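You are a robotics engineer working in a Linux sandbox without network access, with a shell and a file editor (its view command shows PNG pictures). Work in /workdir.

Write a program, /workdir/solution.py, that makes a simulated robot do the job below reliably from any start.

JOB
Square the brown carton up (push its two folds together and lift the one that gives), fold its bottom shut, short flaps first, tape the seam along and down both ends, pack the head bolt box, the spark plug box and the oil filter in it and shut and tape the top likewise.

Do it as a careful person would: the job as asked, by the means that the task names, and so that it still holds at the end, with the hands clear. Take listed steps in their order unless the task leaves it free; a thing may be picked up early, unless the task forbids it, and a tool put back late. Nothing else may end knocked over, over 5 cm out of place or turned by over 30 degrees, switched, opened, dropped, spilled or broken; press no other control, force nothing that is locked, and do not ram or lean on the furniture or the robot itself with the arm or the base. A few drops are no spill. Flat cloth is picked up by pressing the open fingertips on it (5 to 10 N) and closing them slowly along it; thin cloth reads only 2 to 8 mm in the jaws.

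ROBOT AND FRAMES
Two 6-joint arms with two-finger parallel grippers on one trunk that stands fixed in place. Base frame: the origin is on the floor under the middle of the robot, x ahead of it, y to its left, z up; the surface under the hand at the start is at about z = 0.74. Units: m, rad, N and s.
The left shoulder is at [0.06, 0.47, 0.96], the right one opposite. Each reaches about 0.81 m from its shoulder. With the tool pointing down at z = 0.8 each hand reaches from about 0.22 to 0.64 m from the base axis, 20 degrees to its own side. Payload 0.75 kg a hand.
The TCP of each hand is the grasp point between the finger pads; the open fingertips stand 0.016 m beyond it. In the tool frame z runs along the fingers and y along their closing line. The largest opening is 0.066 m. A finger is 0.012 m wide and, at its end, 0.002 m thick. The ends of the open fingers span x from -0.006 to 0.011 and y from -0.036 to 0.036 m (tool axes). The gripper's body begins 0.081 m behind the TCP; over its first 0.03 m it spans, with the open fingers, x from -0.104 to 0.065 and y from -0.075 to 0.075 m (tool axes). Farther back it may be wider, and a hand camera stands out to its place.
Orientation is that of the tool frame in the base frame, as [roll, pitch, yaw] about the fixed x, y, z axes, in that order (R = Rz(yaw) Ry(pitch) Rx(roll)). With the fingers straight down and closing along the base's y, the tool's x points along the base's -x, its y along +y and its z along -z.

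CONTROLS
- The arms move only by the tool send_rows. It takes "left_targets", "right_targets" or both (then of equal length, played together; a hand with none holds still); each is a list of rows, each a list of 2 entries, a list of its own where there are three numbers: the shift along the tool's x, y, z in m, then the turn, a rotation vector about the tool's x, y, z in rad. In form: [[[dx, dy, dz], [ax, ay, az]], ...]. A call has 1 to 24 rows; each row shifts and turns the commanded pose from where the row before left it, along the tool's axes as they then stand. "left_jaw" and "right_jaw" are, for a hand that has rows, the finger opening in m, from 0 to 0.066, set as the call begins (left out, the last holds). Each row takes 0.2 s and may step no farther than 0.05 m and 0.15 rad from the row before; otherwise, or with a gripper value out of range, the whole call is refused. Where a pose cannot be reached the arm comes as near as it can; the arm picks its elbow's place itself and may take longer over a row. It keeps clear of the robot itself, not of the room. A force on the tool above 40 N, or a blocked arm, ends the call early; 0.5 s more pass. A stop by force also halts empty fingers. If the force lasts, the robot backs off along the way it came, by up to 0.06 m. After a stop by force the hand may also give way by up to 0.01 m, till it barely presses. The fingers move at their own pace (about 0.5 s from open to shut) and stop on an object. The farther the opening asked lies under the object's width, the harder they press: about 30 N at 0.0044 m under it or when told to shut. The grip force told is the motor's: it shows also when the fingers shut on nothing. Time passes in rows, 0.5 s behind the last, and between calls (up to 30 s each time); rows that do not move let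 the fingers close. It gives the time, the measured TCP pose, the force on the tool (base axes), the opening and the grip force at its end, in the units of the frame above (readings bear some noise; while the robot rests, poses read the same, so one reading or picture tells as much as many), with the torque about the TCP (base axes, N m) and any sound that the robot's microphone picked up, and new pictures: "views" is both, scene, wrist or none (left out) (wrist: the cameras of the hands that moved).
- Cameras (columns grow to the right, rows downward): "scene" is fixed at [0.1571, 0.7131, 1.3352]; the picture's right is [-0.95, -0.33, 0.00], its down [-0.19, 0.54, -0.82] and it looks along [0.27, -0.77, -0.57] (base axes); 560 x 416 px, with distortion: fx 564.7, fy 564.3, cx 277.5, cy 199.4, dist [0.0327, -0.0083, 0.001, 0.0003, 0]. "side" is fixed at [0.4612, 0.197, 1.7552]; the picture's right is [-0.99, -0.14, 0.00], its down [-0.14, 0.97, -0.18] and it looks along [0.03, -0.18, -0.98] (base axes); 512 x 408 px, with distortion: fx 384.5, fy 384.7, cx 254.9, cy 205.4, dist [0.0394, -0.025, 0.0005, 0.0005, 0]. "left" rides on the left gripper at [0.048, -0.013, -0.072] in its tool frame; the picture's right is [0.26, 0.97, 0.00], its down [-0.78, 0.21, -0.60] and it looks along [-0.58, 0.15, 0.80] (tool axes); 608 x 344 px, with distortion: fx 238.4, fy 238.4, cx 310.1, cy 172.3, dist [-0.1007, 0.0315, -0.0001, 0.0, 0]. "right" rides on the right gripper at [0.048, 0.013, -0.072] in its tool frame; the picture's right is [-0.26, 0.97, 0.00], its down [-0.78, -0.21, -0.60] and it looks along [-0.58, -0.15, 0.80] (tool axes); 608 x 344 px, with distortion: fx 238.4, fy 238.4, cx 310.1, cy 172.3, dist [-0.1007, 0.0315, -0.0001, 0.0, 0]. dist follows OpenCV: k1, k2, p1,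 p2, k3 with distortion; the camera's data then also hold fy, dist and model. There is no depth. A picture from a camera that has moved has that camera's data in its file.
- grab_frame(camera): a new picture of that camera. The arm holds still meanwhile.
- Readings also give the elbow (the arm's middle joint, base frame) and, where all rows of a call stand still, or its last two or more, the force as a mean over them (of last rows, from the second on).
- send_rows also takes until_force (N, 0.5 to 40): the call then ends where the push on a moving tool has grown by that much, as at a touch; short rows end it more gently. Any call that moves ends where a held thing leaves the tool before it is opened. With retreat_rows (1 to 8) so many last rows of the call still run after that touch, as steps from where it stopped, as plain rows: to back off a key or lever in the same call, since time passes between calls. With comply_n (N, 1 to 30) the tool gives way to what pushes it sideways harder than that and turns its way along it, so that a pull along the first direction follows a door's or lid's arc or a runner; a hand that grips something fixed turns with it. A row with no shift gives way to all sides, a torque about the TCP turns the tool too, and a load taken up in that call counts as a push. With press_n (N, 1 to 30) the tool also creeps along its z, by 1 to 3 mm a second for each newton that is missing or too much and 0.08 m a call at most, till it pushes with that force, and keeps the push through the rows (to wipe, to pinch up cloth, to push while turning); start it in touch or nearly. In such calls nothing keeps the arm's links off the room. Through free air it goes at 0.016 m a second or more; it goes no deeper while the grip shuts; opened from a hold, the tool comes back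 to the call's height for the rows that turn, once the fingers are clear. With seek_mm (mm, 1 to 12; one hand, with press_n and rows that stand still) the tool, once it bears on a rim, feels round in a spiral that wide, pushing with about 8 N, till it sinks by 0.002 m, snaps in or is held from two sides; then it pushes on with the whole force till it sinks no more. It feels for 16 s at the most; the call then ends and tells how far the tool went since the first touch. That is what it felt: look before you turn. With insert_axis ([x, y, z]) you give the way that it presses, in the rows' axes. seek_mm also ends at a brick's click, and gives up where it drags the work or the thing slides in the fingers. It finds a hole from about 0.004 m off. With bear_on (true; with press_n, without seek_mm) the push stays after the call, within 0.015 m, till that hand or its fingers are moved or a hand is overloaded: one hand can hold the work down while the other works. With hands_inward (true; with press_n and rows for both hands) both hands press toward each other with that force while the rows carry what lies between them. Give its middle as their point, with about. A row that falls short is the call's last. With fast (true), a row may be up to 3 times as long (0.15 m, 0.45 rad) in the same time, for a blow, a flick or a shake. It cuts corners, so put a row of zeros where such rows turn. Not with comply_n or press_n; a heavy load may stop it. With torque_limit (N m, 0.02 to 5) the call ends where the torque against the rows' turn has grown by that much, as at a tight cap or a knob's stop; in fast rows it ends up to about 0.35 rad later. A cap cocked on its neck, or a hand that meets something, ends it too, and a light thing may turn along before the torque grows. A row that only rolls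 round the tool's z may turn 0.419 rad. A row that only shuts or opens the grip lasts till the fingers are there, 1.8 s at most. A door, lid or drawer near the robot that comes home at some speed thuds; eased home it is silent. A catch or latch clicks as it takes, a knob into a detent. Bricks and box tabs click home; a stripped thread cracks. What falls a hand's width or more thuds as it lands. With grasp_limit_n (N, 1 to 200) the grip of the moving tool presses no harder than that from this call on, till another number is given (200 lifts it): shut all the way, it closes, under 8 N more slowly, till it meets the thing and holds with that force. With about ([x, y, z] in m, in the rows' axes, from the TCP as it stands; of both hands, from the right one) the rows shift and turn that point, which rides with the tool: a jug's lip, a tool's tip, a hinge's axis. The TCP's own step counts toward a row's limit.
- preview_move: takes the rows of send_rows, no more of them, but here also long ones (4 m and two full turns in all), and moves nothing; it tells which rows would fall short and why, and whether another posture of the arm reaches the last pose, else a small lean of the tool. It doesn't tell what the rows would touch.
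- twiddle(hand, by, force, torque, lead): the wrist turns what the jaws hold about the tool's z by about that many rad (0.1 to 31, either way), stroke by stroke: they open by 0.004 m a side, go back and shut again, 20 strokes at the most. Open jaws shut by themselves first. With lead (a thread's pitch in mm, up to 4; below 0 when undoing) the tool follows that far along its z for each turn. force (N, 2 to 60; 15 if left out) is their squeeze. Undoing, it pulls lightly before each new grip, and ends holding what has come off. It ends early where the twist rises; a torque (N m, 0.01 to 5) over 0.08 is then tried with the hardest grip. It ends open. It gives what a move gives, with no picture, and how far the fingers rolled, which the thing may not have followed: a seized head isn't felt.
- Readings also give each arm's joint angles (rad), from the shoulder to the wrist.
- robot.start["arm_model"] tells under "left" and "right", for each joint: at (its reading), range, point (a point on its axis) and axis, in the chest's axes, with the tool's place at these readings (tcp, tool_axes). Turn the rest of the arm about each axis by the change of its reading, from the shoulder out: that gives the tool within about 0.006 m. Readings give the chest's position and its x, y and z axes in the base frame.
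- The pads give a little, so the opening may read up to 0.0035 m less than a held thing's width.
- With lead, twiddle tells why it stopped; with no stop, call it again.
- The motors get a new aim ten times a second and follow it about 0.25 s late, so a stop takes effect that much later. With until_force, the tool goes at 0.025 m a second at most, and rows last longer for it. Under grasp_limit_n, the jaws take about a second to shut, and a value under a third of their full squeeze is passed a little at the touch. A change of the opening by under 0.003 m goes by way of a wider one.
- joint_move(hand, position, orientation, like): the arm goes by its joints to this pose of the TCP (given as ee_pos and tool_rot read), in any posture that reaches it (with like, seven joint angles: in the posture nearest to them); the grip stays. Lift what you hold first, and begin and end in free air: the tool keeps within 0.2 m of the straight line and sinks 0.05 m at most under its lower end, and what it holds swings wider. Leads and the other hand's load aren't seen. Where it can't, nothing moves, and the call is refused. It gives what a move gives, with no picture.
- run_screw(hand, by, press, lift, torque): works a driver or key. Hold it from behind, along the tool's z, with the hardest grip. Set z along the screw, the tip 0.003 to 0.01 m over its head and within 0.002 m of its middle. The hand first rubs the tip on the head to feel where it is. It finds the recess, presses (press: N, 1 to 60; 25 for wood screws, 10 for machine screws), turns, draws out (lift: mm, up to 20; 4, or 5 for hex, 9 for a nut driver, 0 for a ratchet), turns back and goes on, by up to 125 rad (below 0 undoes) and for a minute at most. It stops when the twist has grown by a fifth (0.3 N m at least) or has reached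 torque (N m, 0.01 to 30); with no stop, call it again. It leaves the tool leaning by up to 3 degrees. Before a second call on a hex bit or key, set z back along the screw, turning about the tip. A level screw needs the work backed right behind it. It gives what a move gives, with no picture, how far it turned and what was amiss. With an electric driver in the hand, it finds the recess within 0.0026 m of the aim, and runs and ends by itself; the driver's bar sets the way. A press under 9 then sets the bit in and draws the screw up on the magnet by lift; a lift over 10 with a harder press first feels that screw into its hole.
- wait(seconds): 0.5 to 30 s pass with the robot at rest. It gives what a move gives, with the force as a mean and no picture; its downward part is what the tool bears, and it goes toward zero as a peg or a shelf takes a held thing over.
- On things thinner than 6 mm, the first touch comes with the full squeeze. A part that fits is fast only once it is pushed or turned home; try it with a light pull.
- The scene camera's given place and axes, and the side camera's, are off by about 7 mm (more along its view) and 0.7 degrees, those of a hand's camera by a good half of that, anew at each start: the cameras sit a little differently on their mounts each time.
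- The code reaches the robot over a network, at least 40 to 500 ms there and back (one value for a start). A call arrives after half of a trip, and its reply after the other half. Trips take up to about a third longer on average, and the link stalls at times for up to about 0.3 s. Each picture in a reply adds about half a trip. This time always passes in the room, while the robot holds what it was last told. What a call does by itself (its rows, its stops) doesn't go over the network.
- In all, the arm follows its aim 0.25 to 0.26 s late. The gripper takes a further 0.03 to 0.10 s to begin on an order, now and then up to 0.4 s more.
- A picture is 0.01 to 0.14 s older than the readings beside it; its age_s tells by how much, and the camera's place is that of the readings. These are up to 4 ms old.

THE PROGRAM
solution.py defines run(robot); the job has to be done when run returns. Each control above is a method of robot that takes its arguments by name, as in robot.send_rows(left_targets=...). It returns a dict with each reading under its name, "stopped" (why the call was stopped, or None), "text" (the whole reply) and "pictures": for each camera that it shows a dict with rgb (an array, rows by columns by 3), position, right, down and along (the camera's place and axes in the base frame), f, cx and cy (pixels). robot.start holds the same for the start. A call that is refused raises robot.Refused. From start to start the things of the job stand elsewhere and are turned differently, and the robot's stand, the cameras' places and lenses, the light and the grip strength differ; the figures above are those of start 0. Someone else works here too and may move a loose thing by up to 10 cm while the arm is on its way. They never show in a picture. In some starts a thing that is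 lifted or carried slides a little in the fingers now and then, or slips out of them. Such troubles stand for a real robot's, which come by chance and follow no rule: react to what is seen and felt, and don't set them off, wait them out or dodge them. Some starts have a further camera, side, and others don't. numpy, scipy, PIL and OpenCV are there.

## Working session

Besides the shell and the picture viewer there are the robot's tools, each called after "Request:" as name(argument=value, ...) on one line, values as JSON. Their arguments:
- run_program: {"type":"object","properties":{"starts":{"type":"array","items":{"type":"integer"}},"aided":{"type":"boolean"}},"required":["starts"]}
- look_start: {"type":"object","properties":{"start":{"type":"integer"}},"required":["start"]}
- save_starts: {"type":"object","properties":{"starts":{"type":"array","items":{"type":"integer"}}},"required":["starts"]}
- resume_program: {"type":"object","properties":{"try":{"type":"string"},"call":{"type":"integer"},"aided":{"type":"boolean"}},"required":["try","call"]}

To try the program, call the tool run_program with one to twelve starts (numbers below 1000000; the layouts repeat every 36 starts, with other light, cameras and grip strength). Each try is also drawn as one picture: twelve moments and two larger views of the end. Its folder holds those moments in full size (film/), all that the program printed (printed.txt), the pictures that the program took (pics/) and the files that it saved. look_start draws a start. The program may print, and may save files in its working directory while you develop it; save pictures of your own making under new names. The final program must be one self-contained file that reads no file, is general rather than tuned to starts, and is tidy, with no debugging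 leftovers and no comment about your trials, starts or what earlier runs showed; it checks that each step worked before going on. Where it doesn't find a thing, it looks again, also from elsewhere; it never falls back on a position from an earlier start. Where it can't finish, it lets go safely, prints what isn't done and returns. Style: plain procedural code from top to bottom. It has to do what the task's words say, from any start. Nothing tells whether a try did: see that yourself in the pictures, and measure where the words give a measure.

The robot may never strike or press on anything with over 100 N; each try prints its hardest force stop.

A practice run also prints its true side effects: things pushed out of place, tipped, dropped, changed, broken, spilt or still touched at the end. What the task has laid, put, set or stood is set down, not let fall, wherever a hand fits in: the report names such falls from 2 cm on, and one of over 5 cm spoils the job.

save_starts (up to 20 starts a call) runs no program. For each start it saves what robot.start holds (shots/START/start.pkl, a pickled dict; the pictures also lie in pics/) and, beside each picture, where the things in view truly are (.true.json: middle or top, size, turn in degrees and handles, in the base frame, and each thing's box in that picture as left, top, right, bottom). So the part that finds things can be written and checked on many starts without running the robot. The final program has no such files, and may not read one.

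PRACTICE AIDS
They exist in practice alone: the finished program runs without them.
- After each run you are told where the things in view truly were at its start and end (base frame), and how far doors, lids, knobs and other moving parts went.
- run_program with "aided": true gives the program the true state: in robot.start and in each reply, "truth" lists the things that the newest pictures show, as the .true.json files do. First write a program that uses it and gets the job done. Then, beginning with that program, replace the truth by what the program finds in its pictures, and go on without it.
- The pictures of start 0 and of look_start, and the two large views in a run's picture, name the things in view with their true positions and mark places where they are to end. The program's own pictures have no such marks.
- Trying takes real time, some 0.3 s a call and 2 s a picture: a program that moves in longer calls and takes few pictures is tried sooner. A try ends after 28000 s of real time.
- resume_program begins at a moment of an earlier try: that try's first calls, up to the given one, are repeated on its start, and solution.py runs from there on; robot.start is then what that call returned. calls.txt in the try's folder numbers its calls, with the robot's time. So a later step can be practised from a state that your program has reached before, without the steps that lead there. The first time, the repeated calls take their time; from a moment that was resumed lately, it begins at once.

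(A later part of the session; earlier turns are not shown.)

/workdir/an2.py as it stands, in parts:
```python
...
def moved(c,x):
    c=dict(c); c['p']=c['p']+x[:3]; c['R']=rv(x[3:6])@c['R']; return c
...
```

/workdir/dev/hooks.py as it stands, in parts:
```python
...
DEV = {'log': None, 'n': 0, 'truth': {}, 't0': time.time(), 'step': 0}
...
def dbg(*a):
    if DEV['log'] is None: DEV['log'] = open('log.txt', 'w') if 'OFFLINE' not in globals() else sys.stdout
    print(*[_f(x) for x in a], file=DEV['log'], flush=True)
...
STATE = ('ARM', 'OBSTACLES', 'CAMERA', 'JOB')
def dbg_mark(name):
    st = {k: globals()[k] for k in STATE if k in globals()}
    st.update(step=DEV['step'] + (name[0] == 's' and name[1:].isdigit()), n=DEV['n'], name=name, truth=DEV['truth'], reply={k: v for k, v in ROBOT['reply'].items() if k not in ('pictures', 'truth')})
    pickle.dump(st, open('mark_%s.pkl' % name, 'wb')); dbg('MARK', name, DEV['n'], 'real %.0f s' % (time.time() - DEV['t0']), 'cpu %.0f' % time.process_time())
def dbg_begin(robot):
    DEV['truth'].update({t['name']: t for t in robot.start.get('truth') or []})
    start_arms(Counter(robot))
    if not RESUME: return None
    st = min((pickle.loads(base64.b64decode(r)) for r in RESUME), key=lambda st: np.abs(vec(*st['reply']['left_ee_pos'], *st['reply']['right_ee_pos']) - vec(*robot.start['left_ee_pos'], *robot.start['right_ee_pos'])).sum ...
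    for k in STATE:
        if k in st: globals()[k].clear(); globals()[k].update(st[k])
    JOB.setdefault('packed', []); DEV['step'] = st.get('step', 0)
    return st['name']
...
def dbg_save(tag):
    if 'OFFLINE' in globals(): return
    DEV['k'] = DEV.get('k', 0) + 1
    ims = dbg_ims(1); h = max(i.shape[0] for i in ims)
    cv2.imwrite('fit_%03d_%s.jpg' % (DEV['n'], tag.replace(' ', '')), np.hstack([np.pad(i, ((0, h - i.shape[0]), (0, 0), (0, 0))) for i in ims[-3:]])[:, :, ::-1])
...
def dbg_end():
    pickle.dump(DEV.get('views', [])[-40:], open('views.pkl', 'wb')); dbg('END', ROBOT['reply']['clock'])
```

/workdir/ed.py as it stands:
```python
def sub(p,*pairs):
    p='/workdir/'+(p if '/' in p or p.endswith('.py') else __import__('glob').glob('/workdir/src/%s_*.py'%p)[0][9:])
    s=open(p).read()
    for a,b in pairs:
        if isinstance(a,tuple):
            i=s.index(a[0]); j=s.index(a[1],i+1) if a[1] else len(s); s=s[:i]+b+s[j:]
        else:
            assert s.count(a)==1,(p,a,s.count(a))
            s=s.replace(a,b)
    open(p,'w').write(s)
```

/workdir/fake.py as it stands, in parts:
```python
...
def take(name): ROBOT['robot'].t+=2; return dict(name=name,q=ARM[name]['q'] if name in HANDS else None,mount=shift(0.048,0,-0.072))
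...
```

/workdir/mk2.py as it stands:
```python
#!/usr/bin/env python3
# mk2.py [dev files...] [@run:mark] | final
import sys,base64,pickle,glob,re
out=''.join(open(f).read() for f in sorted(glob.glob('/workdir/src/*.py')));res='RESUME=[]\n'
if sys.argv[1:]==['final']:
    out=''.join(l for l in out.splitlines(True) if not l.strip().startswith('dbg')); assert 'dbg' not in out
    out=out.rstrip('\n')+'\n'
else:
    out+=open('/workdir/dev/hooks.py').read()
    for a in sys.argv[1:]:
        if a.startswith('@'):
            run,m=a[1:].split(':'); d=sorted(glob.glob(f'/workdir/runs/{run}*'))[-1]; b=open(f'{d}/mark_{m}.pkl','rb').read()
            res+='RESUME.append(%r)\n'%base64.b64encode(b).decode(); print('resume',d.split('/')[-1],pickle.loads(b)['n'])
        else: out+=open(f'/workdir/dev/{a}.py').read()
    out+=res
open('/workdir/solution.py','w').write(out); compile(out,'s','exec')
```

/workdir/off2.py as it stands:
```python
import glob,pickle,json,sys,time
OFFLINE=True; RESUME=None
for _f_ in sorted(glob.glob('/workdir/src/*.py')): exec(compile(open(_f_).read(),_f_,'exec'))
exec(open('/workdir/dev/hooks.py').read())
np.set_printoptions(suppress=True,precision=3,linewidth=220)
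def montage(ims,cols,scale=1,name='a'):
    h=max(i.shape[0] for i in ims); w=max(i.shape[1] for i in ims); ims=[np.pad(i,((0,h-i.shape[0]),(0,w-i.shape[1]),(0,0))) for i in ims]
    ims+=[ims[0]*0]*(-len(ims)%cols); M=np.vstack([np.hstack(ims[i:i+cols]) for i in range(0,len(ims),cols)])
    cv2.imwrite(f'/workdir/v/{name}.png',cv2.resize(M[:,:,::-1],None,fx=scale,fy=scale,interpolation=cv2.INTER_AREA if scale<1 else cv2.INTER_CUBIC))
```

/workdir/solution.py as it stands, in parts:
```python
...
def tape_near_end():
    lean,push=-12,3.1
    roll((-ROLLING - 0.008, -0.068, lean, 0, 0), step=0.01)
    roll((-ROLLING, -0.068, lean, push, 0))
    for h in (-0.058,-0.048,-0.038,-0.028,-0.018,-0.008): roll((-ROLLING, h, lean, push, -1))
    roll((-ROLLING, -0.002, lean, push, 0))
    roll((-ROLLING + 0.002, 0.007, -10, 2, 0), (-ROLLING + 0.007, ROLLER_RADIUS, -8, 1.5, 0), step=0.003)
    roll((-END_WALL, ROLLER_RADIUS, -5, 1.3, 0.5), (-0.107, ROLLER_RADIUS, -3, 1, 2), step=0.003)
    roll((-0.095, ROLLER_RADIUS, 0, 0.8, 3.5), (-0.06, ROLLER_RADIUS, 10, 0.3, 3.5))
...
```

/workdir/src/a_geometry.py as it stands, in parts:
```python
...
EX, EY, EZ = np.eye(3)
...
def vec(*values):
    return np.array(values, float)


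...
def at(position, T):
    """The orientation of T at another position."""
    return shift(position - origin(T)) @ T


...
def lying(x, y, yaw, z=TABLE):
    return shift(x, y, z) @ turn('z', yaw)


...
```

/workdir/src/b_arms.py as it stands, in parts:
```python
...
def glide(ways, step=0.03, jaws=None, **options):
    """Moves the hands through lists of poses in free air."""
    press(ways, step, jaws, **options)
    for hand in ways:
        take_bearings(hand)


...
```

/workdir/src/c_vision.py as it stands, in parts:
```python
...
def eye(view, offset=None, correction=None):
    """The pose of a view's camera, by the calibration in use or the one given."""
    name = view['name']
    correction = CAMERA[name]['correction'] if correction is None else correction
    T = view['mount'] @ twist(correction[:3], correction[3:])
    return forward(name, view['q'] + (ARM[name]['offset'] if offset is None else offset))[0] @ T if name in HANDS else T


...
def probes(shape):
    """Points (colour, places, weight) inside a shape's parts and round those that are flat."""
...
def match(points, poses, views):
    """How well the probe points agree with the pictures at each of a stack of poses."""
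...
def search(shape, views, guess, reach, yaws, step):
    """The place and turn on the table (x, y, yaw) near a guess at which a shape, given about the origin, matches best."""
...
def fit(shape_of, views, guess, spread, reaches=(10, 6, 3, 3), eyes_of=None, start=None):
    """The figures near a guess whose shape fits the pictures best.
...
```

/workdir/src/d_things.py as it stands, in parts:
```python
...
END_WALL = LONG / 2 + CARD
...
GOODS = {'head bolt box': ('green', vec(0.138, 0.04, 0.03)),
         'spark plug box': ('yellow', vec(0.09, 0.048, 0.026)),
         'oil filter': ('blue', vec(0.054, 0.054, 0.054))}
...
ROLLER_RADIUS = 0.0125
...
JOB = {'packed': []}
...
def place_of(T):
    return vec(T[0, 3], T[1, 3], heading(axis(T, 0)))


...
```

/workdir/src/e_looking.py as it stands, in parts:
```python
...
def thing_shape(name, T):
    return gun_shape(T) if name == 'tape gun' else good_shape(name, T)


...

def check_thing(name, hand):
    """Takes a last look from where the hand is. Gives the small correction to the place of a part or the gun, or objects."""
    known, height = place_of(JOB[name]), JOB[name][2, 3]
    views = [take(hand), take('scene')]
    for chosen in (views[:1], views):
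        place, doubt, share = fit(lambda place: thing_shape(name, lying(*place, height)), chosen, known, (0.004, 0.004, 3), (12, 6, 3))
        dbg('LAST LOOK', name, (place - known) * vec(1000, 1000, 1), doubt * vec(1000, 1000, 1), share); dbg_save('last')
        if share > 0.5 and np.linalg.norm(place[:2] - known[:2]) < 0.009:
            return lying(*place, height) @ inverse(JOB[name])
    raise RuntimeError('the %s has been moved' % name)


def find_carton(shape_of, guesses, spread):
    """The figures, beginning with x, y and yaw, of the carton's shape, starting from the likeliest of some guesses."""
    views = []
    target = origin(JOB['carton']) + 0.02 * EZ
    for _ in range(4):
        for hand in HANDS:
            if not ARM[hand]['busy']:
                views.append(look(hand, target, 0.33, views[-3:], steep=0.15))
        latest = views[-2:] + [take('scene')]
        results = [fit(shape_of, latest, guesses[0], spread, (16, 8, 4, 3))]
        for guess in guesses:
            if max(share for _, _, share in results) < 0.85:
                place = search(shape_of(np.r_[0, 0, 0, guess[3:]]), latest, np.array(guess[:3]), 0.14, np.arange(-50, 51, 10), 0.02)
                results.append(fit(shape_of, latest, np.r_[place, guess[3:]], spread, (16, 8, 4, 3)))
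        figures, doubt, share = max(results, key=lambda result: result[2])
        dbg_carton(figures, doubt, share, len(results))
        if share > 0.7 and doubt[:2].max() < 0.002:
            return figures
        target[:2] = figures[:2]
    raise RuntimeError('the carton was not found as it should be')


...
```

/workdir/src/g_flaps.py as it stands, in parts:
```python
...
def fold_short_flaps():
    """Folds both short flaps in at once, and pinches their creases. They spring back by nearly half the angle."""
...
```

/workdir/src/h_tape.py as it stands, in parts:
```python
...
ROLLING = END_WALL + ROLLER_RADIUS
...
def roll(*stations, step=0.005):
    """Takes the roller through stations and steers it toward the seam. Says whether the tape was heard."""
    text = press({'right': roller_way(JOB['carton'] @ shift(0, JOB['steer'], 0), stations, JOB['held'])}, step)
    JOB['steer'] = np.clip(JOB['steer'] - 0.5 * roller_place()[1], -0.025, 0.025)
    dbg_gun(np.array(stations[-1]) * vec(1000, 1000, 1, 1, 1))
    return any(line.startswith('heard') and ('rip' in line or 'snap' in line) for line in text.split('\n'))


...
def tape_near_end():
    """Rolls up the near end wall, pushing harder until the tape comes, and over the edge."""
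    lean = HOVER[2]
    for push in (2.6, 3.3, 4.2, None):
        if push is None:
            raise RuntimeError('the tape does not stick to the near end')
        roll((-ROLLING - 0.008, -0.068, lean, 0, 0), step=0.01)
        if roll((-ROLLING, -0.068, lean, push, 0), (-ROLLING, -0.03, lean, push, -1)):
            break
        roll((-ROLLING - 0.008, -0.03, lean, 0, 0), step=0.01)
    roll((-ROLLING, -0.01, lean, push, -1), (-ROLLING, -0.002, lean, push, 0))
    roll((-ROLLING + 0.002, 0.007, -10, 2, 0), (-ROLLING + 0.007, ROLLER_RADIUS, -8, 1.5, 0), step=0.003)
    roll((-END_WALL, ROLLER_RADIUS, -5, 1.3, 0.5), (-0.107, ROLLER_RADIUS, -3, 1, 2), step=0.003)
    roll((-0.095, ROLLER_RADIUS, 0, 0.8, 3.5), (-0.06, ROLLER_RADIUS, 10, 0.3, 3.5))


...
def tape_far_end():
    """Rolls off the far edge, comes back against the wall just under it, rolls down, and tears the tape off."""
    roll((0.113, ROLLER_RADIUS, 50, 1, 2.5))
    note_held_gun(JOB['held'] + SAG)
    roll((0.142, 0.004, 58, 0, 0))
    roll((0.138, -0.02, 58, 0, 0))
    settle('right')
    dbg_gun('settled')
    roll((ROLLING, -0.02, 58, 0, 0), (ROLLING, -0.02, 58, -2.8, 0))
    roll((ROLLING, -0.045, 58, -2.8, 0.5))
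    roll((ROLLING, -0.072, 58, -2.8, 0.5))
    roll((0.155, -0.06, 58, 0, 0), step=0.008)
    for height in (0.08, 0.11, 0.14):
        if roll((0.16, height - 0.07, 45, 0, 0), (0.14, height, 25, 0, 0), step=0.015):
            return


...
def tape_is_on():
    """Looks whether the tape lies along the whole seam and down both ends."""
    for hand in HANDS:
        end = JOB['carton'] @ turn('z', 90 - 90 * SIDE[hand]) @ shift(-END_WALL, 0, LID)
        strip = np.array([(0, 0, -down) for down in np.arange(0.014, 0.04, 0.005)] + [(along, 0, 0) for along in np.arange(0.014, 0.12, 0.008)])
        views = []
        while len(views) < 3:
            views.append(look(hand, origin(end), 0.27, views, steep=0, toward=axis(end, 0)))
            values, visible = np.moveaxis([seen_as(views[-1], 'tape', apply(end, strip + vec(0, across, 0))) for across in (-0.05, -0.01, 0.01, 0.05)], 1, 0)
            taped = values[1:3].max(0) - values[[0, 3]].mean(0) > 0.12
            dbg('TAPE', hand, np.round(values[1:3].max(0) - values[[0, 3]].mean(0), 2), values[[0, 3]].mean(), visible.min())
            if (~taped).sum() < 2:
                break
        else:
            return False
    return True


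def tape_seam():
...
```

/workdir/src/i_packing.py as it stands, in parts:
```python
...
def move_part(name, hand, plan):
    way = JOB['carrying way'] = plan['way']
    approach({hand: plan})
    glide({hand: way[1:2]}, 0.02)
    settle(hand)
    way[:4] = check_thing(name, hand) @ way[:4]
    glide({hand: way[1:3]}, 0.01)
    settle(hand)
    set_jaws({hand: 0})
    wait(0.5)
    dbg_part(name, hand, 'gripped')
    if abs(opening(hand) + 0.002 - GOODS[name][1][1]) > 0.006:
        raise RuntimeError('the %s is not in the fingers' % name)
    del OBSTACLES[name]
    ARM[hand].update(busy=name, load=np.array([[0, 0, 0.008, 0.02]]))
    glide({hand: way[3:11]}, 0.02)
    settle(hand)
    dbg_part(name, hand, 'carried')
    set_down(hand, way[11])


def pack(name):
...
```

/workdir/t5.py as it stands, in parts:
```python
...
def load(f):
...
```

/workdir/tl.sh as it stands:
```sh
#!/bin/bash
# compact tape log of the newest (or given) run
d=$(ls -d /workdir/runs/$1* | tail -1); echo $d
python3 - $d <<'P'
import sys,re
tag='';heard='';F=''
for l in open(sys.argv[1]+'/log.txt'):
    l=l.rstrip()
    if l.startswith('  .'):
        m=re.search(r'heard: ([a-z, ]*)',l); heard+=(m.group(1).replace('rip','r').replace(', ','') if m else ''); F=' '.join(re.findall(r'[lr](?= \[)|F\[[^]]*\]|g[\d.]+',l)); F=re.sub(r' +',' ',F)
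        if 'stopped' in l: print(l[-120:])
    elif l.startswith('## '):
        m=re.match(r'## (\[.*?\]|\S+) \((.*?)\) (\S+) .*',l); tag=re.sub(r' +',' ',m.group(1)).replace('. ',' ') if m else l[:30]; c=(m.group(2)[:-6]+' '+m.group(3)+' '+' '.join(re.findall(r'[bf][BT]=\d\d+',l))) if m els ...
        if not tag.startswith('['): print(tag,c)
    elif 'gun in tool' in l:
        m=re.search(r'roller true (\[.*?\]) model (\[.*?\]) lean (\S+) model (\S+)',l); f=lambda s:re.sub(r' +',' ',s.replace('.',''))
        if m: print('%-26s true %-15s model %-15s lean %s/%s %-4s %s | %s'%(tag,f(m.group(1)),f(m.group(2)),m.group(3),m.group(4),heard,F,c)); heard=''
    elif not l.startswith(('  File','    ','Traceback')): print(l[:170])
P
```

```bash
cd /workdir; ./tl.sh 073 | cut -c1-130; ./tl.sh 074 | cut -c1-200
```

```text
/workdir/runs/073_start0
HELD [36.306  1.448 -0.503 -2.846 -1.112 -1.753] [0.216 0.268 0.074 0.26  0.074 0.166] 0.7603 1
approach {left:(0.7628 ())}
CHECK [1.069 1.591 0.358] share 0.5833
straddled 0.336 -0.207 -40 bB=90 fB=90
[-134.5 -68 -12 0 0 ]      true [-135 -0 -72]   model [-135 2 -71]    lean -12/-12      r F[19 2 2] g21.7 | 0.336 -0.207 -40 bB=90
[-126.5 -68 -12 3.1 0 ]    true [-128 -3 -73]   model [-103 -4 -61]   lean -11/-17      r F[20 0 0] g22.9 | 0.336 -0.207 -40 bB=90
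[-126.5 -58 -12 3.1 -1 ]   true [-127 -1 -60]   model [-103 -3 -48]   lean -11/-18      r F[-12 -4 -12] g22.9 | 0.336 -0.207 -40 b
[-126.5 -48 -12 3.1 -1 ]   true [-126 0 -48]    model [-103 -1 -37]   lean -11/-18 r    r F[-12 -7 -12] g22.9 | 0.336 -0.207 -40 b
[-126.5 -38 -12 3.1 -1 ]   true [-127 -2 -40]   model [-103 -2 -27]   lean -11/-18 r    r F[-12 -6 -13] g22.9 | 0.336 -0.207 -40 b
[-126.5 -28 -12 3.1 -1 ]   true [-127 1 -29]    model [-103 -1 -17]   lean -11/-18      r F[-13 -7 -13] g22.9 | 0.336 -0.207 -40 b
[-126.5 -18 -12 3.1 -1 ]   true [-128 -0 -20]   model [-103 -1 -8]    lean -11/-18 r    r F[-14 -6 -14] g22.9 | 0.336 -0.207 -40 b
[-126.5 -8 -12 3.1 -1 ]    true [-128 -0 -10]   model [-103 -0 2]     lean -11/-18      r F[-13 -7 -15] g22.9 | 0.336 -0.207 -40 b
[-126.5 -2 -12 3.1 0 ]     true [-125 2 -4]     model [-103 1 7]      lean -11/-17      r F[ -5 -5 -11] g22.9 | 0.336 -0.207 -40 b
[-119.5 12.5 -8 1.5 0 ]    true [-118 7 9]      model [-101 6 16]     lean -7/-11      r F[20 2 7] g22.3 | 0.336 -0.207 -40 bB=90 
[-107 12.5 -3 1 2 ]        true [-121 1 4]      model [-104 1 9]      lean 1/-4      r F[17 4 7] g22.3 | 0.336 -0.207 -40 bB=90 fB
[-60 12.5 10 0.3 3.5]      true [-60 -1 12]     model [-57 6 14]      lean 12/10 rr   r F[6 4 4] g21.7 | 0.336 -0.207 -40 bB=90 fB
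[-20 12.5 23 0.3 3.5]      true [-15 -1 12]     model [-13 4 14]      lean 23/22 rrr  r F[1 0 6] g21.7 | 0.336 -0.207 -40 bB=90 fB
[20 12.5 33 1 3.5]         true [23 -3 12]      model [37 2 8]        lean 35/30 rr   r F[ -1 -11 -2] g22.0 | 0.336 -0.207 -40 bB=
[60 12.5 40 1 3.5]         true [60 -1 12]      model [78 2 2]        lean 43/37 rr   r F[ 1 -12 -4] g22.6 | 0.336 -0.207 -40 bB=9
[100 12.5 45 1 3.5]        true [97 0 12]       model [117 2 -1]      lean 49/42 r    r F[ 2 -15 -1] g22.9 | 0.336 -0.207 -40 bB=9
[113 12.5 50 1 2.5]        true [109 -4 13]     model [129 -1 -3]     lean 55/48      r F[ 4 -16 -3] g22.9 | 0.336 -0.207 -40 bB=9
[142 4 58 0 0.]            true [141 1 -8]      model [143 -5 -5]     lean 61/60      r F[ 6 -21 -8] g22.3 | 0.336 -0.207 -40 bB=9
[138 -20 58 0 0.]          true [135 10 -30]    model [138 0 -28]     lean 61/60      r F[-6 22 -3] g22.3 | 0.336 -0.207 -40 bB=90
settled 0.336 -0.207 -40 bB=90 fB=90
settled                    true [138 4 -23]     model [139 -4 -21]    lean 59/58      r F[-5 22 -2] g22.3 | 0.336 -0.207 -40 bB=90
[126.5 -20 58 -2.8 0 ]     true [123 -12 -24]   model [116 -3 -10]    lean 58/61 r    r F[-7 22 -4] g23.9 | 0.339 -0.211 -39 bB=90
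[126.5 -45 58 -2.8 0.5]    true [120 -9 -45]    model [116 -1 -32]    lean 59/61 r    r F[-6 7 2] g23.9 | 0.34 -0.212 -39 bB=90 fB
[126.5 -72 58 -2.8 0.5]    true [120 -8 -72]    model [116 0 -59]     lean 59/61      r F[-7 8 3] g23.9 | 0.34 -0.212 -39 bB=90 fB
[155 -60 58 0 0.]          true [157 -15 -72]   model [152 -3 -59]    lean 56/58      r F[ 6 -20 -6] g23.6 | 0.34 -0.212 -39 bB=90
[140 80 25 0 0.]           true [146 16 77]     model [140 -3 83]     lean 25/25 snap r F[ 0 1 -10] g22.6 | 0.34 -0.212 -39 bB=90 
HELD [32.558  6.284 -6.247 -2.536 -4.358  2.281] [0.97  0.806 0.317 1.49  0.536 1.086] 0.7064 1
lowering 0.7795 (-15 0 1)
HELD [28.302  1.412 -1.649 -4.982 -4.445  0.96 ] [0.635 0.458 0.234 1.003 0.354 0.753] 0.7153 1
down 0.34 -0.212 -39 bB=90 fB=90
down                       true [-270 -11 -150] model [-232 -192 -364] lean 90/27      r F[2 1 3] g21.7 | 0.34 -0.212 -39 bB=90 fB
THING tape gun [  0.45   -0.401 -16.196] doubt [0.285 0.231 0.179] share 0.7961 true ((0.448 -0.396 0.769) -16 0)
gun left [  0.002  -0.002 -15.151]
CARTON [  0.394  -0.158 -39.232  88.417  93.038  91.081  88.471  83.657] doubt [ 0.2  0.2  0.1  0.2 11.  11.7  2.   0.8] share 0.9
##  (0.34 -0.212 0.866) -39 90 
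TAPE left [0.36 0.38 0.39 0.36 0.35 0.35 0.38 0.37 0.37 0.37 0.37 0.35 0.35 0.34 0.33 0.32 0.31 0.32 0.35 0.38] 0.1765 0
TAPE right [0.12 0.13 0.13 0.13 0.15 0.15 0.37 0.37 0.38 0.38 0.4  0.39 0.4  0.4  0.4  0.41 0.4  0.41 0.42 0.4 ] 0.1981 1
MARK taped 310 real 297 s cpu 3
END 533.3
/workdir/runs/074_start0
THING head bolt box [   0.548    0.26  -105.056] doubt [0.282 0.708 0.316] share 0.9714 true ((0.543 0.262 0.763) -105 0)
handing 0.4941 [0.324 0.016 0.   ]
approach {left:(0.6586 (0 0 0))}
LAST LOOK head bolt box [-0.754  0.347  0.209] [0.114 0.37  0.107] 0.6284
PART head  left gripped (0.542 0.262 0.763) -104 0 in tool [-4. -1.  7.] in carton [-473.  155.  -29.] gap 39.7
PART head  left carried (0.324 0.019 0.852) 0 1 in tool [-3. -2.  8.] in carton [-222.  -53.   60.] gap 39.7
PART head  left down [0] (0.322 0.018 0.755) 0 0 in tool [-2. -1.  8.] in carton [-221.  -55.  -37.] gap 39.7
PART head  left left (0.322 0.018 0.755) 0 0 in tool [ -2.   2. 114.] in carton [-221.  -55.  -37.] gap 51.8
MARK heover 404 real 600 s cpu 1
THING head bolt box [ 0.328  0.014 -0.998] doubt [0.456 0.199 0.287] share 0.8318 true ((0.322 0.018 0.755) 0 0)
handing 0.6441 None
approach {right:(0.4941 (0 180 0))}
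LAST LOOK head bolt box [ 2.257 -1.904  0.462] [0.396 0.061 0.098] 0.5263
PART head  right gripped (0.322 0.016 0.755) 0 0 in tool [ 5. -2.  8.] in carton [-219.  -55.  -37.] gap 39.7
PART head  right carried (0.371 -0.244 0.958) 179 16 in tool [ 5. -1.  6.] in carton [ 39.   4. 165.] gap 39.7
PART head  right down [-5] (0.374 -0.245 0.764) 178 16 in tool [5. 0. 7.] in carton [ 40.   7. -28.] gap 39.7
PART head  right left (0.374 -0.249 0.762) 178 0 in tool [  5. -49. 197.] in carton [ 44.   7. -30.] gap 51.8
MARK hein 437 real 700 s cpu 2
THING spark plug box [   0.47     0.279 -104.48 ] doubt [0.26  0.551 0.502] share 0.7941 true ((0.465 0.282 0.761) -104 0)
handing 0.03876 [0.324 0.016 0.   ]
approach {left:(-0.1612 (0 0 0))}
LAST LOOK spark plug box [ 0.15   0.984 -0.31 ] [0.104 0.262 0.195] 0.5578
PART spark left gripped (0.465 0.282 0.761) -104 0 in tool [-4. -0.  9.] in carton [-490.   78.  -31.] gap 47.4
PART spark left carried (0.324 0.019 0.851) 1 1 in tool [-3. -2. 10.] in carton [-222.  -53.   58.] gap 47.4
PART spark left down [1] (0.324 0.019 0.753) 0 0 in tool [-3. -1. 10.] in carton [-222.  -53.  -39.] gap 47.4
PART spark left left (0.324 0.019 0.753) 0 0 in tool [ -2.  -0. 111.] in carton [-222.  -53.  -39.] gap 59.2
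MARK spover 466 real 778 s cpu 4
THING spark plug box [0.301 0.016 0.829] doubt [9.999 0.409 1.189] share 0.5362 true ((0.324 0.019 0.753) 0 0)
THING spark plug box [0.331 0.016 0.213] doubt [0.343 0.218 0.469] share 0.758 true ((0.324 0.019 0.753) 0 0)
handing 0.3614 None
approach {right:(0.2114 (0 0 1))}
LAST LOOK spark plug box [ 0.549 -3.672  0.578] [0.255 0.103 0.224] 0.435
LAST LOOK spark plug box [ 0.498 -3.625  0.596] [0.26  0.103 0.223] 0.4498
RuntimeError: the spark plug box has been moved

END 839.4
```

```bash
cd /workdir && ls runs/074_start0/*.jpg | xargs -n1 basename | tr '\n' ' '; python3 - <<'E'
import cv2,numpy as np,glob
d='/workdir/runs/074_start0/'
f=sorted(glob.glob(d+'fit_*last.jpg'))
ims=[cv2.imread(x)[:344,:608] for x in f[:4]]
cv2.imwrite('/workdir/v/a.png',np.vstack([np.hstack(ims[:2]),np.hstack(ims[2:4])]))
E
```

```text
fit_372_headboltbox.jpg fit_382_last.jpg fit_406_headboltbox.jpg fit_415_last.jpg fit_439_sparkplugbox.jpg fit_445_last.jpg fit_468_sparkplugbox.jpg fit_470_sparkplugbox.jpg fit_475_last.jpg 
```

View /workdir/v/a.png

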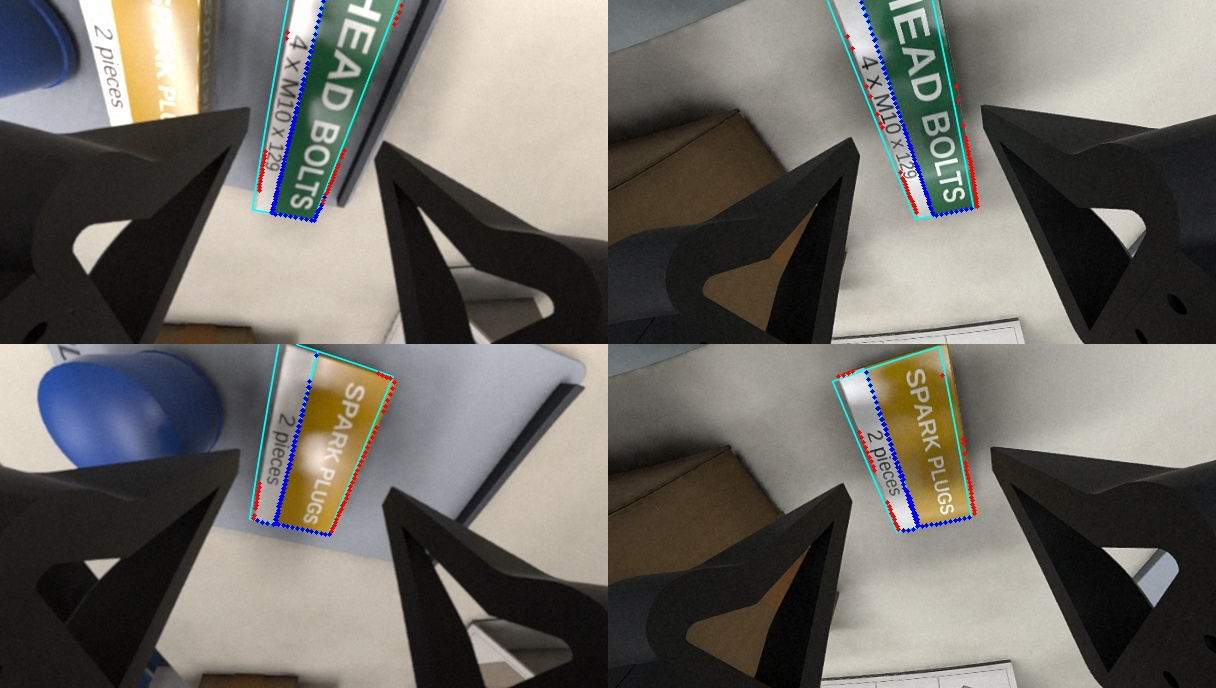

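```bash
cd /workdir && cat > t10.py <<'E'
exec(open('/workdir/off2.py').read())
def case(run,mark,name,n,after=False):
    d='runs/%s_start0/'%run
    V={v['n']:v for v in pickle.load(open(d+'views.pkl','rb'))}
    st=pickle.load(open(d+'mark_%s.pkl'%mark,'rb'))
    for k in STATE: globals()[k].clear(); globals()[k].update(st[k])
    views=[dict(V[n-1],colours={}),dict(V[n],colours={})]
    T=JOB[name]; shape=thing_shape(name,at(T[2,3]*EZ,np.eye(4))); P=probes(shape)
    rng=np.random.default_rng(0); out=[]
    for off in [(0,0,0),(0.003,0.003,1),(0.012,0,0),(-0.012,0,0),(0,0.012,0),(0.025,0,0),(-0.025,0,0),(0,0,15),(0.06,0.06,20)]:
        known=place_of(T@lying(*off,0)); t=time.time()
        b=search(shape,views,known,0.11,np.zeros(1) if name=='oil filter' else np.arange(-30,31,15),0.012)
        m=match(P,lying(*np.array([known,b]).T,0),views); out.append('%.2f/%.2f d%d'%(*m,np.linalg.norm((b-known)[:2])*1000))
    print(name[:5],n,' | '.join(out),'%.1fs'%(time.time()-t))
case('074','heover','head bolt box',415)
case('074','spover','spark plug box',475)
case('074','hein','spark plug box',445)
case('072','s5','head bolt box',380)
case('072','s3','tape gun',206) if 0 else None
E
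python3 t10.py
```

```text
head  415 0.48/0.62 d8 | 0.47/0.62 d7 | 0.50/0.62 d4 | 0.45/0.62 d20 | 0.32/0.62 d16 | 0.37/0.63 d17 | 0.41/0.62 d32 | 0.36/0.62 d8 | 0.26/0.62 d80 0.0s
spark 475 0.72/0.77 d1 | 0.62/0.78 d4 | 0.63/0.77 d11 | 0.57/0.77 d13 | 0.34/0.77 d12 | 0.55/0.75 d24 | 0.49/0.77 d26 | 0.60/0.77 d1 | 0.31/0.77 d84 0.0s
spark 445 0.47/0.47 d133 | 0.39/0.47 d131 | 0.39/0.47 d125 | 0.44/0.51 d6 | 0.23/0.47 d125 | 0.38/0.52 d31 | 0.41/0.51 d20 | 0.34/0.47 d133 | 0.29/0.47 d74 0.0s
head  380 0.55/0.56 d0 | 0.46/0.57 d4 | 0.41/0.56 d10 | 0.50/0.56 d13 | 0.29/0.57 d12 | 0.42/0.57 d24 | 0.41/0.57 d27 | 0.35/0.56 d0 | 0.30/0.56 d83 0.0s
```

```bash
cd /workdir && python3 - <<'E'
exec(open('/workdir/ed.py').read())
sub('e',(("def check_thing","def find_carton"),'''def check_thing(name, hand):
    """Takes a last look from where the hand is, and objects if a part or the gun has been moved."""
    known, height = place_of(JOB[name]), JOB[name][2, 3]
    for camera in (hand, 'scene'):
        place, _, share = fit(lambda place: thing_shape(name, lying(*place, height)), [take(camera)], known, (0.004, 0.004, 3), (12, 6, 3))
        dbg('LAST LOOK', name, camera, (place - known) * vec(1000, 1000, 1), share); dbg_save('last')
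        if share > (0.33 if camera == hand else 0.6) and np.linalg.norm(place[:2] - known[:2]) < 0.009:
            return
    raise RuntimeError('the %s has been moved' % name)


'''))
sub('i',("""    way[:4] = check_thing(name, hand) @ way[:4]
    glide({hand: way[1:3]}, 0.01)
""","""    check_thing(name, hand)
    glide({hand: way[2:3]}, 0.01)
"""))
sub('h',("for push in (2.6, 3.3, 4.2, None):","for push in (3.1, 3.7, 4.4, None):"),
(("        if roll((-ROLLING, -0.068, lean, push, 0), (","            break"),"""        roll((-ROLLING, -0.068, lean, push, 0))
        if roll((-ROLLING, -0.025, lean, push, -1)):
"""),
("roll((-ROLLING - 0.008, -0.03, lean, 0, 0), step=0.01)","roll((-ROLLING - 0.008, -0.025, lean, 0, 0), step=0.01)"),
("""    roll((-ROLLING + 0.002, 0.007, -10, 2, 0), (-ROLLING + 0.007, ROLLER_RADIUS, -8, 1.5, 0), step=0.003)
    roll((-END_WALL, ROLLER_RADIUS, -5, 1.3, 0.5), (-0.107, ROLLER_RADIUS, -3, 1, 2), step=0.003)
""","""    roll((-ROLLING + 0.002, 0.008, -10, 2, 0), (-ROLLING + 0.007, 0.015, -8, 1.5, 0), step=0.003)
    roll((-END_WALL, 0.015, -5, 1.3, 0), (-0.107, ROLLER_RADIUS, -3, 1, 2), step=0.003)
"""),
("""    roll((ROLLING, -0.02, 58, 0, 0), (ROLLING, -0.02, 58, -2.8, 0))
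    roll((ROLLING, -0.045, 58, -2.8, 0.5))
    roll((ROLLING, -0.072, 58, -2.8, 0.5))
""","""    roll((ROLLING, -0.02, 58, 0, 0), (ROLLING, -0.02, 58, -2.3, 0))
    roll((ROLLING, -0.045, 58, -2.3, 0.5))
    roll((ROLLING, -0.072, 58, -2.3, 0.5))
"""),("mean(0) > 0.12","mean(0) > 0.08"))
sub('dev/hooks.py',("""    JOB.setdefault('packed', []);""","""    JOB.setdefault('packed', []); JOB['carton'][2, 3] > 0.79 and JOB['square'] > 80 and abs(JOB['carton'][2, 2]) > 0.9 and JOB.pop('tube', None) is None;"""))
E
cat > dev/r3.py <<'E'
def run(robot):
    at=dbg_begin(robot)
    try:
        for n in GOODS:
            if n not in JOB['packed']: pack(n)
        dbg_mark('s8'); fold_short_flaps(); dbg_mark('shorts9'); DEV['step']=9; tape_seam()
    except Exception: dbg(traceback.format_exc())
    dbg_end()
E
./mk2.py r3 @074:spover
```

```text
resume 074_start0 466
```

Request:
resume_program(try="074_start0", call=466, aided=true)

```text
start 0: the program ran to its end; ended at 1155 s after 205 calls; force stops 0; side effects: parts carton front top is still touched; tape gun is still touched; picture: runs/075_start0/film.png
truly, at the start (base frame, m): brown carton middle [0.434, -0.055, 0.742], turned -100.0 degrees; head bolt box middle [0.543, 0.262, 0.763], turned -105.0 degrees; brown carton inside top [0.39, -0.047, 0.818], turned -100.0 degrees; spark plug box middle [0.465, 0.282, 0.761], turned -105.0 degrees; oil filter middle [0.389, 0.302, 0.775], turned -105.0 degrees; order board middle [0.46, 0.283, 0.749], turned -105.0 degrees; brown carton back bottom flap middle [0.321, -0.187, 0.751], turned to 0.0 degrees (shut 90.0, open 0.0); brown carton front bottom flap middle [0.346, -0.039, 0.742], turned to 0.0 degrees (shut 90.0, open 0.0);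 brown carton left bottom flap middle [0.356, -0.005, 0.748], turned to 0.0 degrees (shut 90.0, open 0.0); brown carton back wall middle [0.408, -0.202, 0.751], turned to 178.0 degrees (shut 90.0, open 0.0); brown carton left wall middle [0.44, -0.02, 0.748], turned to 2.0 degrees (shut 90.0, open 0.0); brown carton back top flap middle [0.496, -0.217, 0.751], turned to 0.0 degrees (shut 90.0, open 0.0); brown carton left top flap middle [0.524, -0.035, 0.748], turned to 0.0 degrees (shut 90.0, open 0.0); brown carton front top flap middle [0.521, -0.07, 0.742], turned to 0.0 degrees (shut 90.0, open 0.0)
truly, at the end (base frame, m): brown carton middle [0.462, -0.137, 0.792], turned -45.0 degrees; brown carton front top flap middle [0.434, -0.163, 0.843], turned to 90.3 degrees (shut 90.0, open 0.0); brown carton right top flap middle [0.46, -0.246, 0.839], turned to 90.1 degrees (shut 90.0, open 0.0); brown carton left top flap middle [0.358, -0.139, 0.839], turned to 90.9 degrees (shut 90.0, open 0.0); brown carton back top flap middle [0.384, -0.222, 0.843], turned to 90.3 degrees (shut 90.0, open 0.0); red tape gun middle [0.466, -0.252, 1.005], turned -35.0 degrees; brown carton left wall middle [0.33, -0.114, 0.792], turned to 87.6 degrees (shut 90.0, open 0.0); brown carton back wall middle [0.357, -0.249, 0.792], turned to 92.4 degrees (shut 90.0, open 0.0); leaflet middle [0.766, -0.135, 0.873], turned -88.0 degrees; order board middle [0.46, 0.283, 0.749], turned -105.0 degrees
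truly, parts that move: brown carton back bottom flap turns from 90 (shut) to 0 (open) degrees: 0 at the start, 0 to 90.1 on the way, 90 at the end; brown carton front bottom flap turns from 90 (shut) to 0 (open) degrees: 0 at the start, 0 to 90.3 on the way, 90 at the end; brown carton left bottom flap turns from 90 (shut) to 0 (open) degrees: 0 at the start, 0 to 94.1 on the way, 89.7 at the end; brown carton back wall turns from 90 (shut) to 0 (open) degrees: 178 at the start, 92.4 to 178 on the way, 92.4 at the end; brown carton left wall turns from 90 (shut) to 0 (open) degrees: 2 at the start, 2 to 87.6 on the way, 87.6 at the end; brown carton back top flap turns from 90 (shut) to 0 (open) degrees: 0 at the start, -69.3 to 90.4 on the way, 90.3 at the end; brown carton left top flap turns from 90 (shut) to 0 (open) degrees: 0 at the start, 0 to 149.7 on the way, 90.9 at the end; brown carton front top flap turns from 90 (shut) to 0 (open) degrees: 0 at the start, -70.6 to 90.3 on the way, 90.3 at the end
```

```bash
cd /workdir; ./tl.sh 075 | cut -c1-170
```

```text
/workdir/runs/075_start0
THING spark plug box [0.3   0.016 0.479] doubt [10.     0.372  1.187] share 0.5362 true ((0.324 0.019 0.753) 0 0)
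THING spark plug box [0.331 0.016 0.594] doubt [0.385 0.203 0.431] share 0.7821 true ((0.324 0.019 0.753) 0 0)
handing 0.3614 None
approach {right:(0.2114 (0 0 1))}
LAST LOOK spark plug box right [ 0.825 -3.924  0.135] 0.4375
PART spark right gripped (0.324 0.018 0.753) 0 0 in tool [ 4. -2.  9.] in carton [-221.  -53.  -39.] gap 47.4
PART spark right carried (0.336 -0.171 0.957) -92 18 in tool [3. 2. 7.] in carton [-33. -34. 164.] gap 47.4
PART spark right down [-2] (0.334 -0.171 0.767) -92 18 in tool [2. 1. 7.] in carton [-32. -36. -25.] gap 47.4
PART spark right left (0.332 -0.172 0.76) -91 5 in tool [  1.  60. 194.] in carton [-31. -38. -32.] gap 59.2
MARK spin 497 real 297 s cpu 2
THING oil filter [ 0.394  0.3   -0.558] doubt [0.235 0.241 3.978] share 0.9138 true ((0.389 0.302 0.775) -104 0)
handing 0.5843 [0.324 0.016 0.   ]
approach {left:(1 (0 0 0))}
LAST LOOK oil filter left [ 0.224  0.453 -0.433] 0.8208
PART oil f left gripped (0.389 0.304 0.775) -104 0 in tool [ 1. -1.  7.] in carton [-509.    1.  -17.] gap 53
PART oil f left carried (0.321 0.017 0.866) -104 1 in tool [-1. -3.  7.] in carton [-220.  -56.   74.] gap 53
PART oil f left down [0] (0.321 0.019 0.767) -104 1 in tool [-0. -2.  8.] in carton [-222.  -56.  -25.] gap 53
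PART oil f left left (0.321 0.02 0.767) -104 0 in tool [  3.   3. 110.] in carton [-223.  -56.  -25.] gap 65.1
MARK oiover 521 real 344 s cpu 2
THING oil filter [ 0.326  0.017 -0.069] doubt [0.197 0.191 3.551] share 1 true ((0.321 0.02 0.767) -104 0)
handing 0.7343 None
approach {right:(0.5843 (0 0 1))}
LAST LOOK oil filter right [ 3.744 -1.039 -1.692] 0.7864
PART oil f right gripped (0.321 0.019 0.767) -104 0 in tool [ 2. -2.  8.] in carton [-222.  -56.  -25.] gap 53.3
PART oil f right carried (0.4 -0.194 0.968) -106 1 in tool [-1.  1.  7.] in carton [-12.  31. 176.] gap 53.3
PART oil f right down [-5] (0.402 -0.194 0.771) -106 1 in tool [-2. -0.  7.] in carton [-12.  33. -21.] gap 53.3
PART oil f right left (0.401 -0.194 0.771) -106 1 in tool [ -2.  -1. 206.] in carton [-12.  32. -21.] gap 65.4
MARK oiin 546 real 395 s cpu 3
MARK s8 546 real 395 s cpu 3
place [  0.41  -0.19 -42.  ] 0.3063 90
approach {left:(0.4821 (30 0)) right:(0.3063 (40 0))}
CHECK [ 1.179  1.243 -0.497] share 0.4513
gripped 0.006757 0.007822
carried 0.459 -0.139 -45 bB=90 fB=90
CARTON [  0.41   -0.198 -44.426  92.34   -0.877   1.559 -67.311 -69.122] doubt [0.3 0.2 0.1 0.3 0.7 0.3 0.4 0.4] share 0.9053 fits 1
##  (0.457 -0.137 0.792) -44 9 
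place None 0.6207 0
approach {left:(0.9389 (90)) right:(1 (90))}
CHECK [-0.294 -2.008  0.452] share 0.7342
## pinched [153, 147] (0.459 - 
## pinched [154, 148] (0.459 - 
## pinched [154, 148] (0.459 - 
## pinched [154, 149] (0.459 - 
CARTON [  0.412  -0.198 -45.513  92.833  84.875  82.483 -67.336 -70.369] doubt [ 0.2  0.2  0.2  0.3 10.4 11.4  0.6  0.4] share 0.8625 fits 1
##  (0.459 -0.138 0.792) -45 9 
MARK shorts9 606 real 581 s cpu 6
place None 0.508 1583
approach {left:(0.4623 (-20 42 -90)) right:(1 (-20 42 90))}
CHECK [-1.9   -2.385  0.468] share 0.8067
shutting 0.003908
shutting 0.008188
shutting 0.01197
shutting 0.00954
shutting 0.01144
shutting 0.002866
shut 0.462 -0.137 -45 bT=90 fT=90
CARTON [  0.413  -0.197 -45.761  93.269  87.889  79.776  49.626  44.488] doubt [ 0.2  0.2  0.1  0.3 11.5  2.2  1.   0.2] share 0.7936 fits 2
##  (0.462 -0.137 0.792) -45 9 
place None 0.4647 1583
MARK longs9 630 real 691 s cpu 15
THING tape gun [  0.451  -0.401 -17.132] doubt [0.325 0.237 0.195] share 1 true ((0.45 -0.395 0.769) -16 0)
approach {right:(0.9521 (0 0.07 1))}
LAST LOOK tape gun right [-0.834  4.643  1.007] 0.6111
gripped 0.462 -0.137 -45 bB=90 bT=43 fT=42
gripped                    true [-225 28 -76]   model [-238 -137 -270] lean 90/34      r F[8 2 0] g21.7 | 0.462 -0.137 -45 bB=90 bT=43 fT=42
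hover 0.462 -0.137 -45 bB=90 bT=43 fT=42
hover                      true [-165 -1 -38]   model [-165 0 -40]    lean -12/-12      r F[18 -2 0] g21.7 | 0.462 -0.137 -45 bB=90 bT=43 fT=42
MARK gun9 645 real 743 s cpu 15
HELD [37.972  1.092 -0.673 -3.21  -1.336 -0.607] [0.284 0.322 0.085 0.369 0.092 0.217] 0.7617 1
approach {left:(0.2647 ())}
CHECK [0.358 0.884 0.29 ] share 0.5975
straddled 0.462 -0.137 -45 bT=90 fT=90
[-134.5 -68 -12 0 0 ]      true [-135 2 -69]    model [-136 -0 -68]   lean -12/-12      r F[17 0 -3] g21.7 | 0.462 -0.137 -45 bT=90 fT=90
[-126.5 -68 -12 3.1 0 ]    true [-128 1 -73]    model [-101 -4 -60]   lean -10/-17 r    r F[ 2 -2 -4] g22.9 | 0.462 -0.137 -45 bT=90 fT=90
[-126.5 -25 -12 3.1 -1 ]   true [-125 3 -27]    model [-100 -2 -15]   lean -11/-18 rsnapr r F[ 4 -2 -11] g23.2 | 0.462 -0.137 -45 bT=90 fT=90
[-126.5 -2 -12 3.1 0 ]     true [-126 3 -7]     model [-101 -1 5]     lean -11/-17 r    r F[ 4 -4 -12] g23.2 | 0.462 -0.137 -45 bT=90 fT=90
[-119.5 15 -8 1.5 0 ]      true [-101 6 15]     model [-98 4 20]      lean -11/-12      r F[16 1 1] g21.7 | 0.462 -0.137 -45 bT=90 fT=90
[-107 12.5 -3 1 2 ]        true [-96 5 11]      model [-95 5 16]      lean -4/-4      r F[13 2 4] g21.7 | 0.462 -0.137 -45 bT=90 fT=90
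[-60 12.5 10 0.3 3.5]      true [-61 6 12]      model [-58 4 15]      lean 11/10 rrr  r F[10 5 6] g21.7 | 0.462 -0.137 -45 bT=90 fT=90
RuntimeError: a move was cut short: out of reach

END 1154
```

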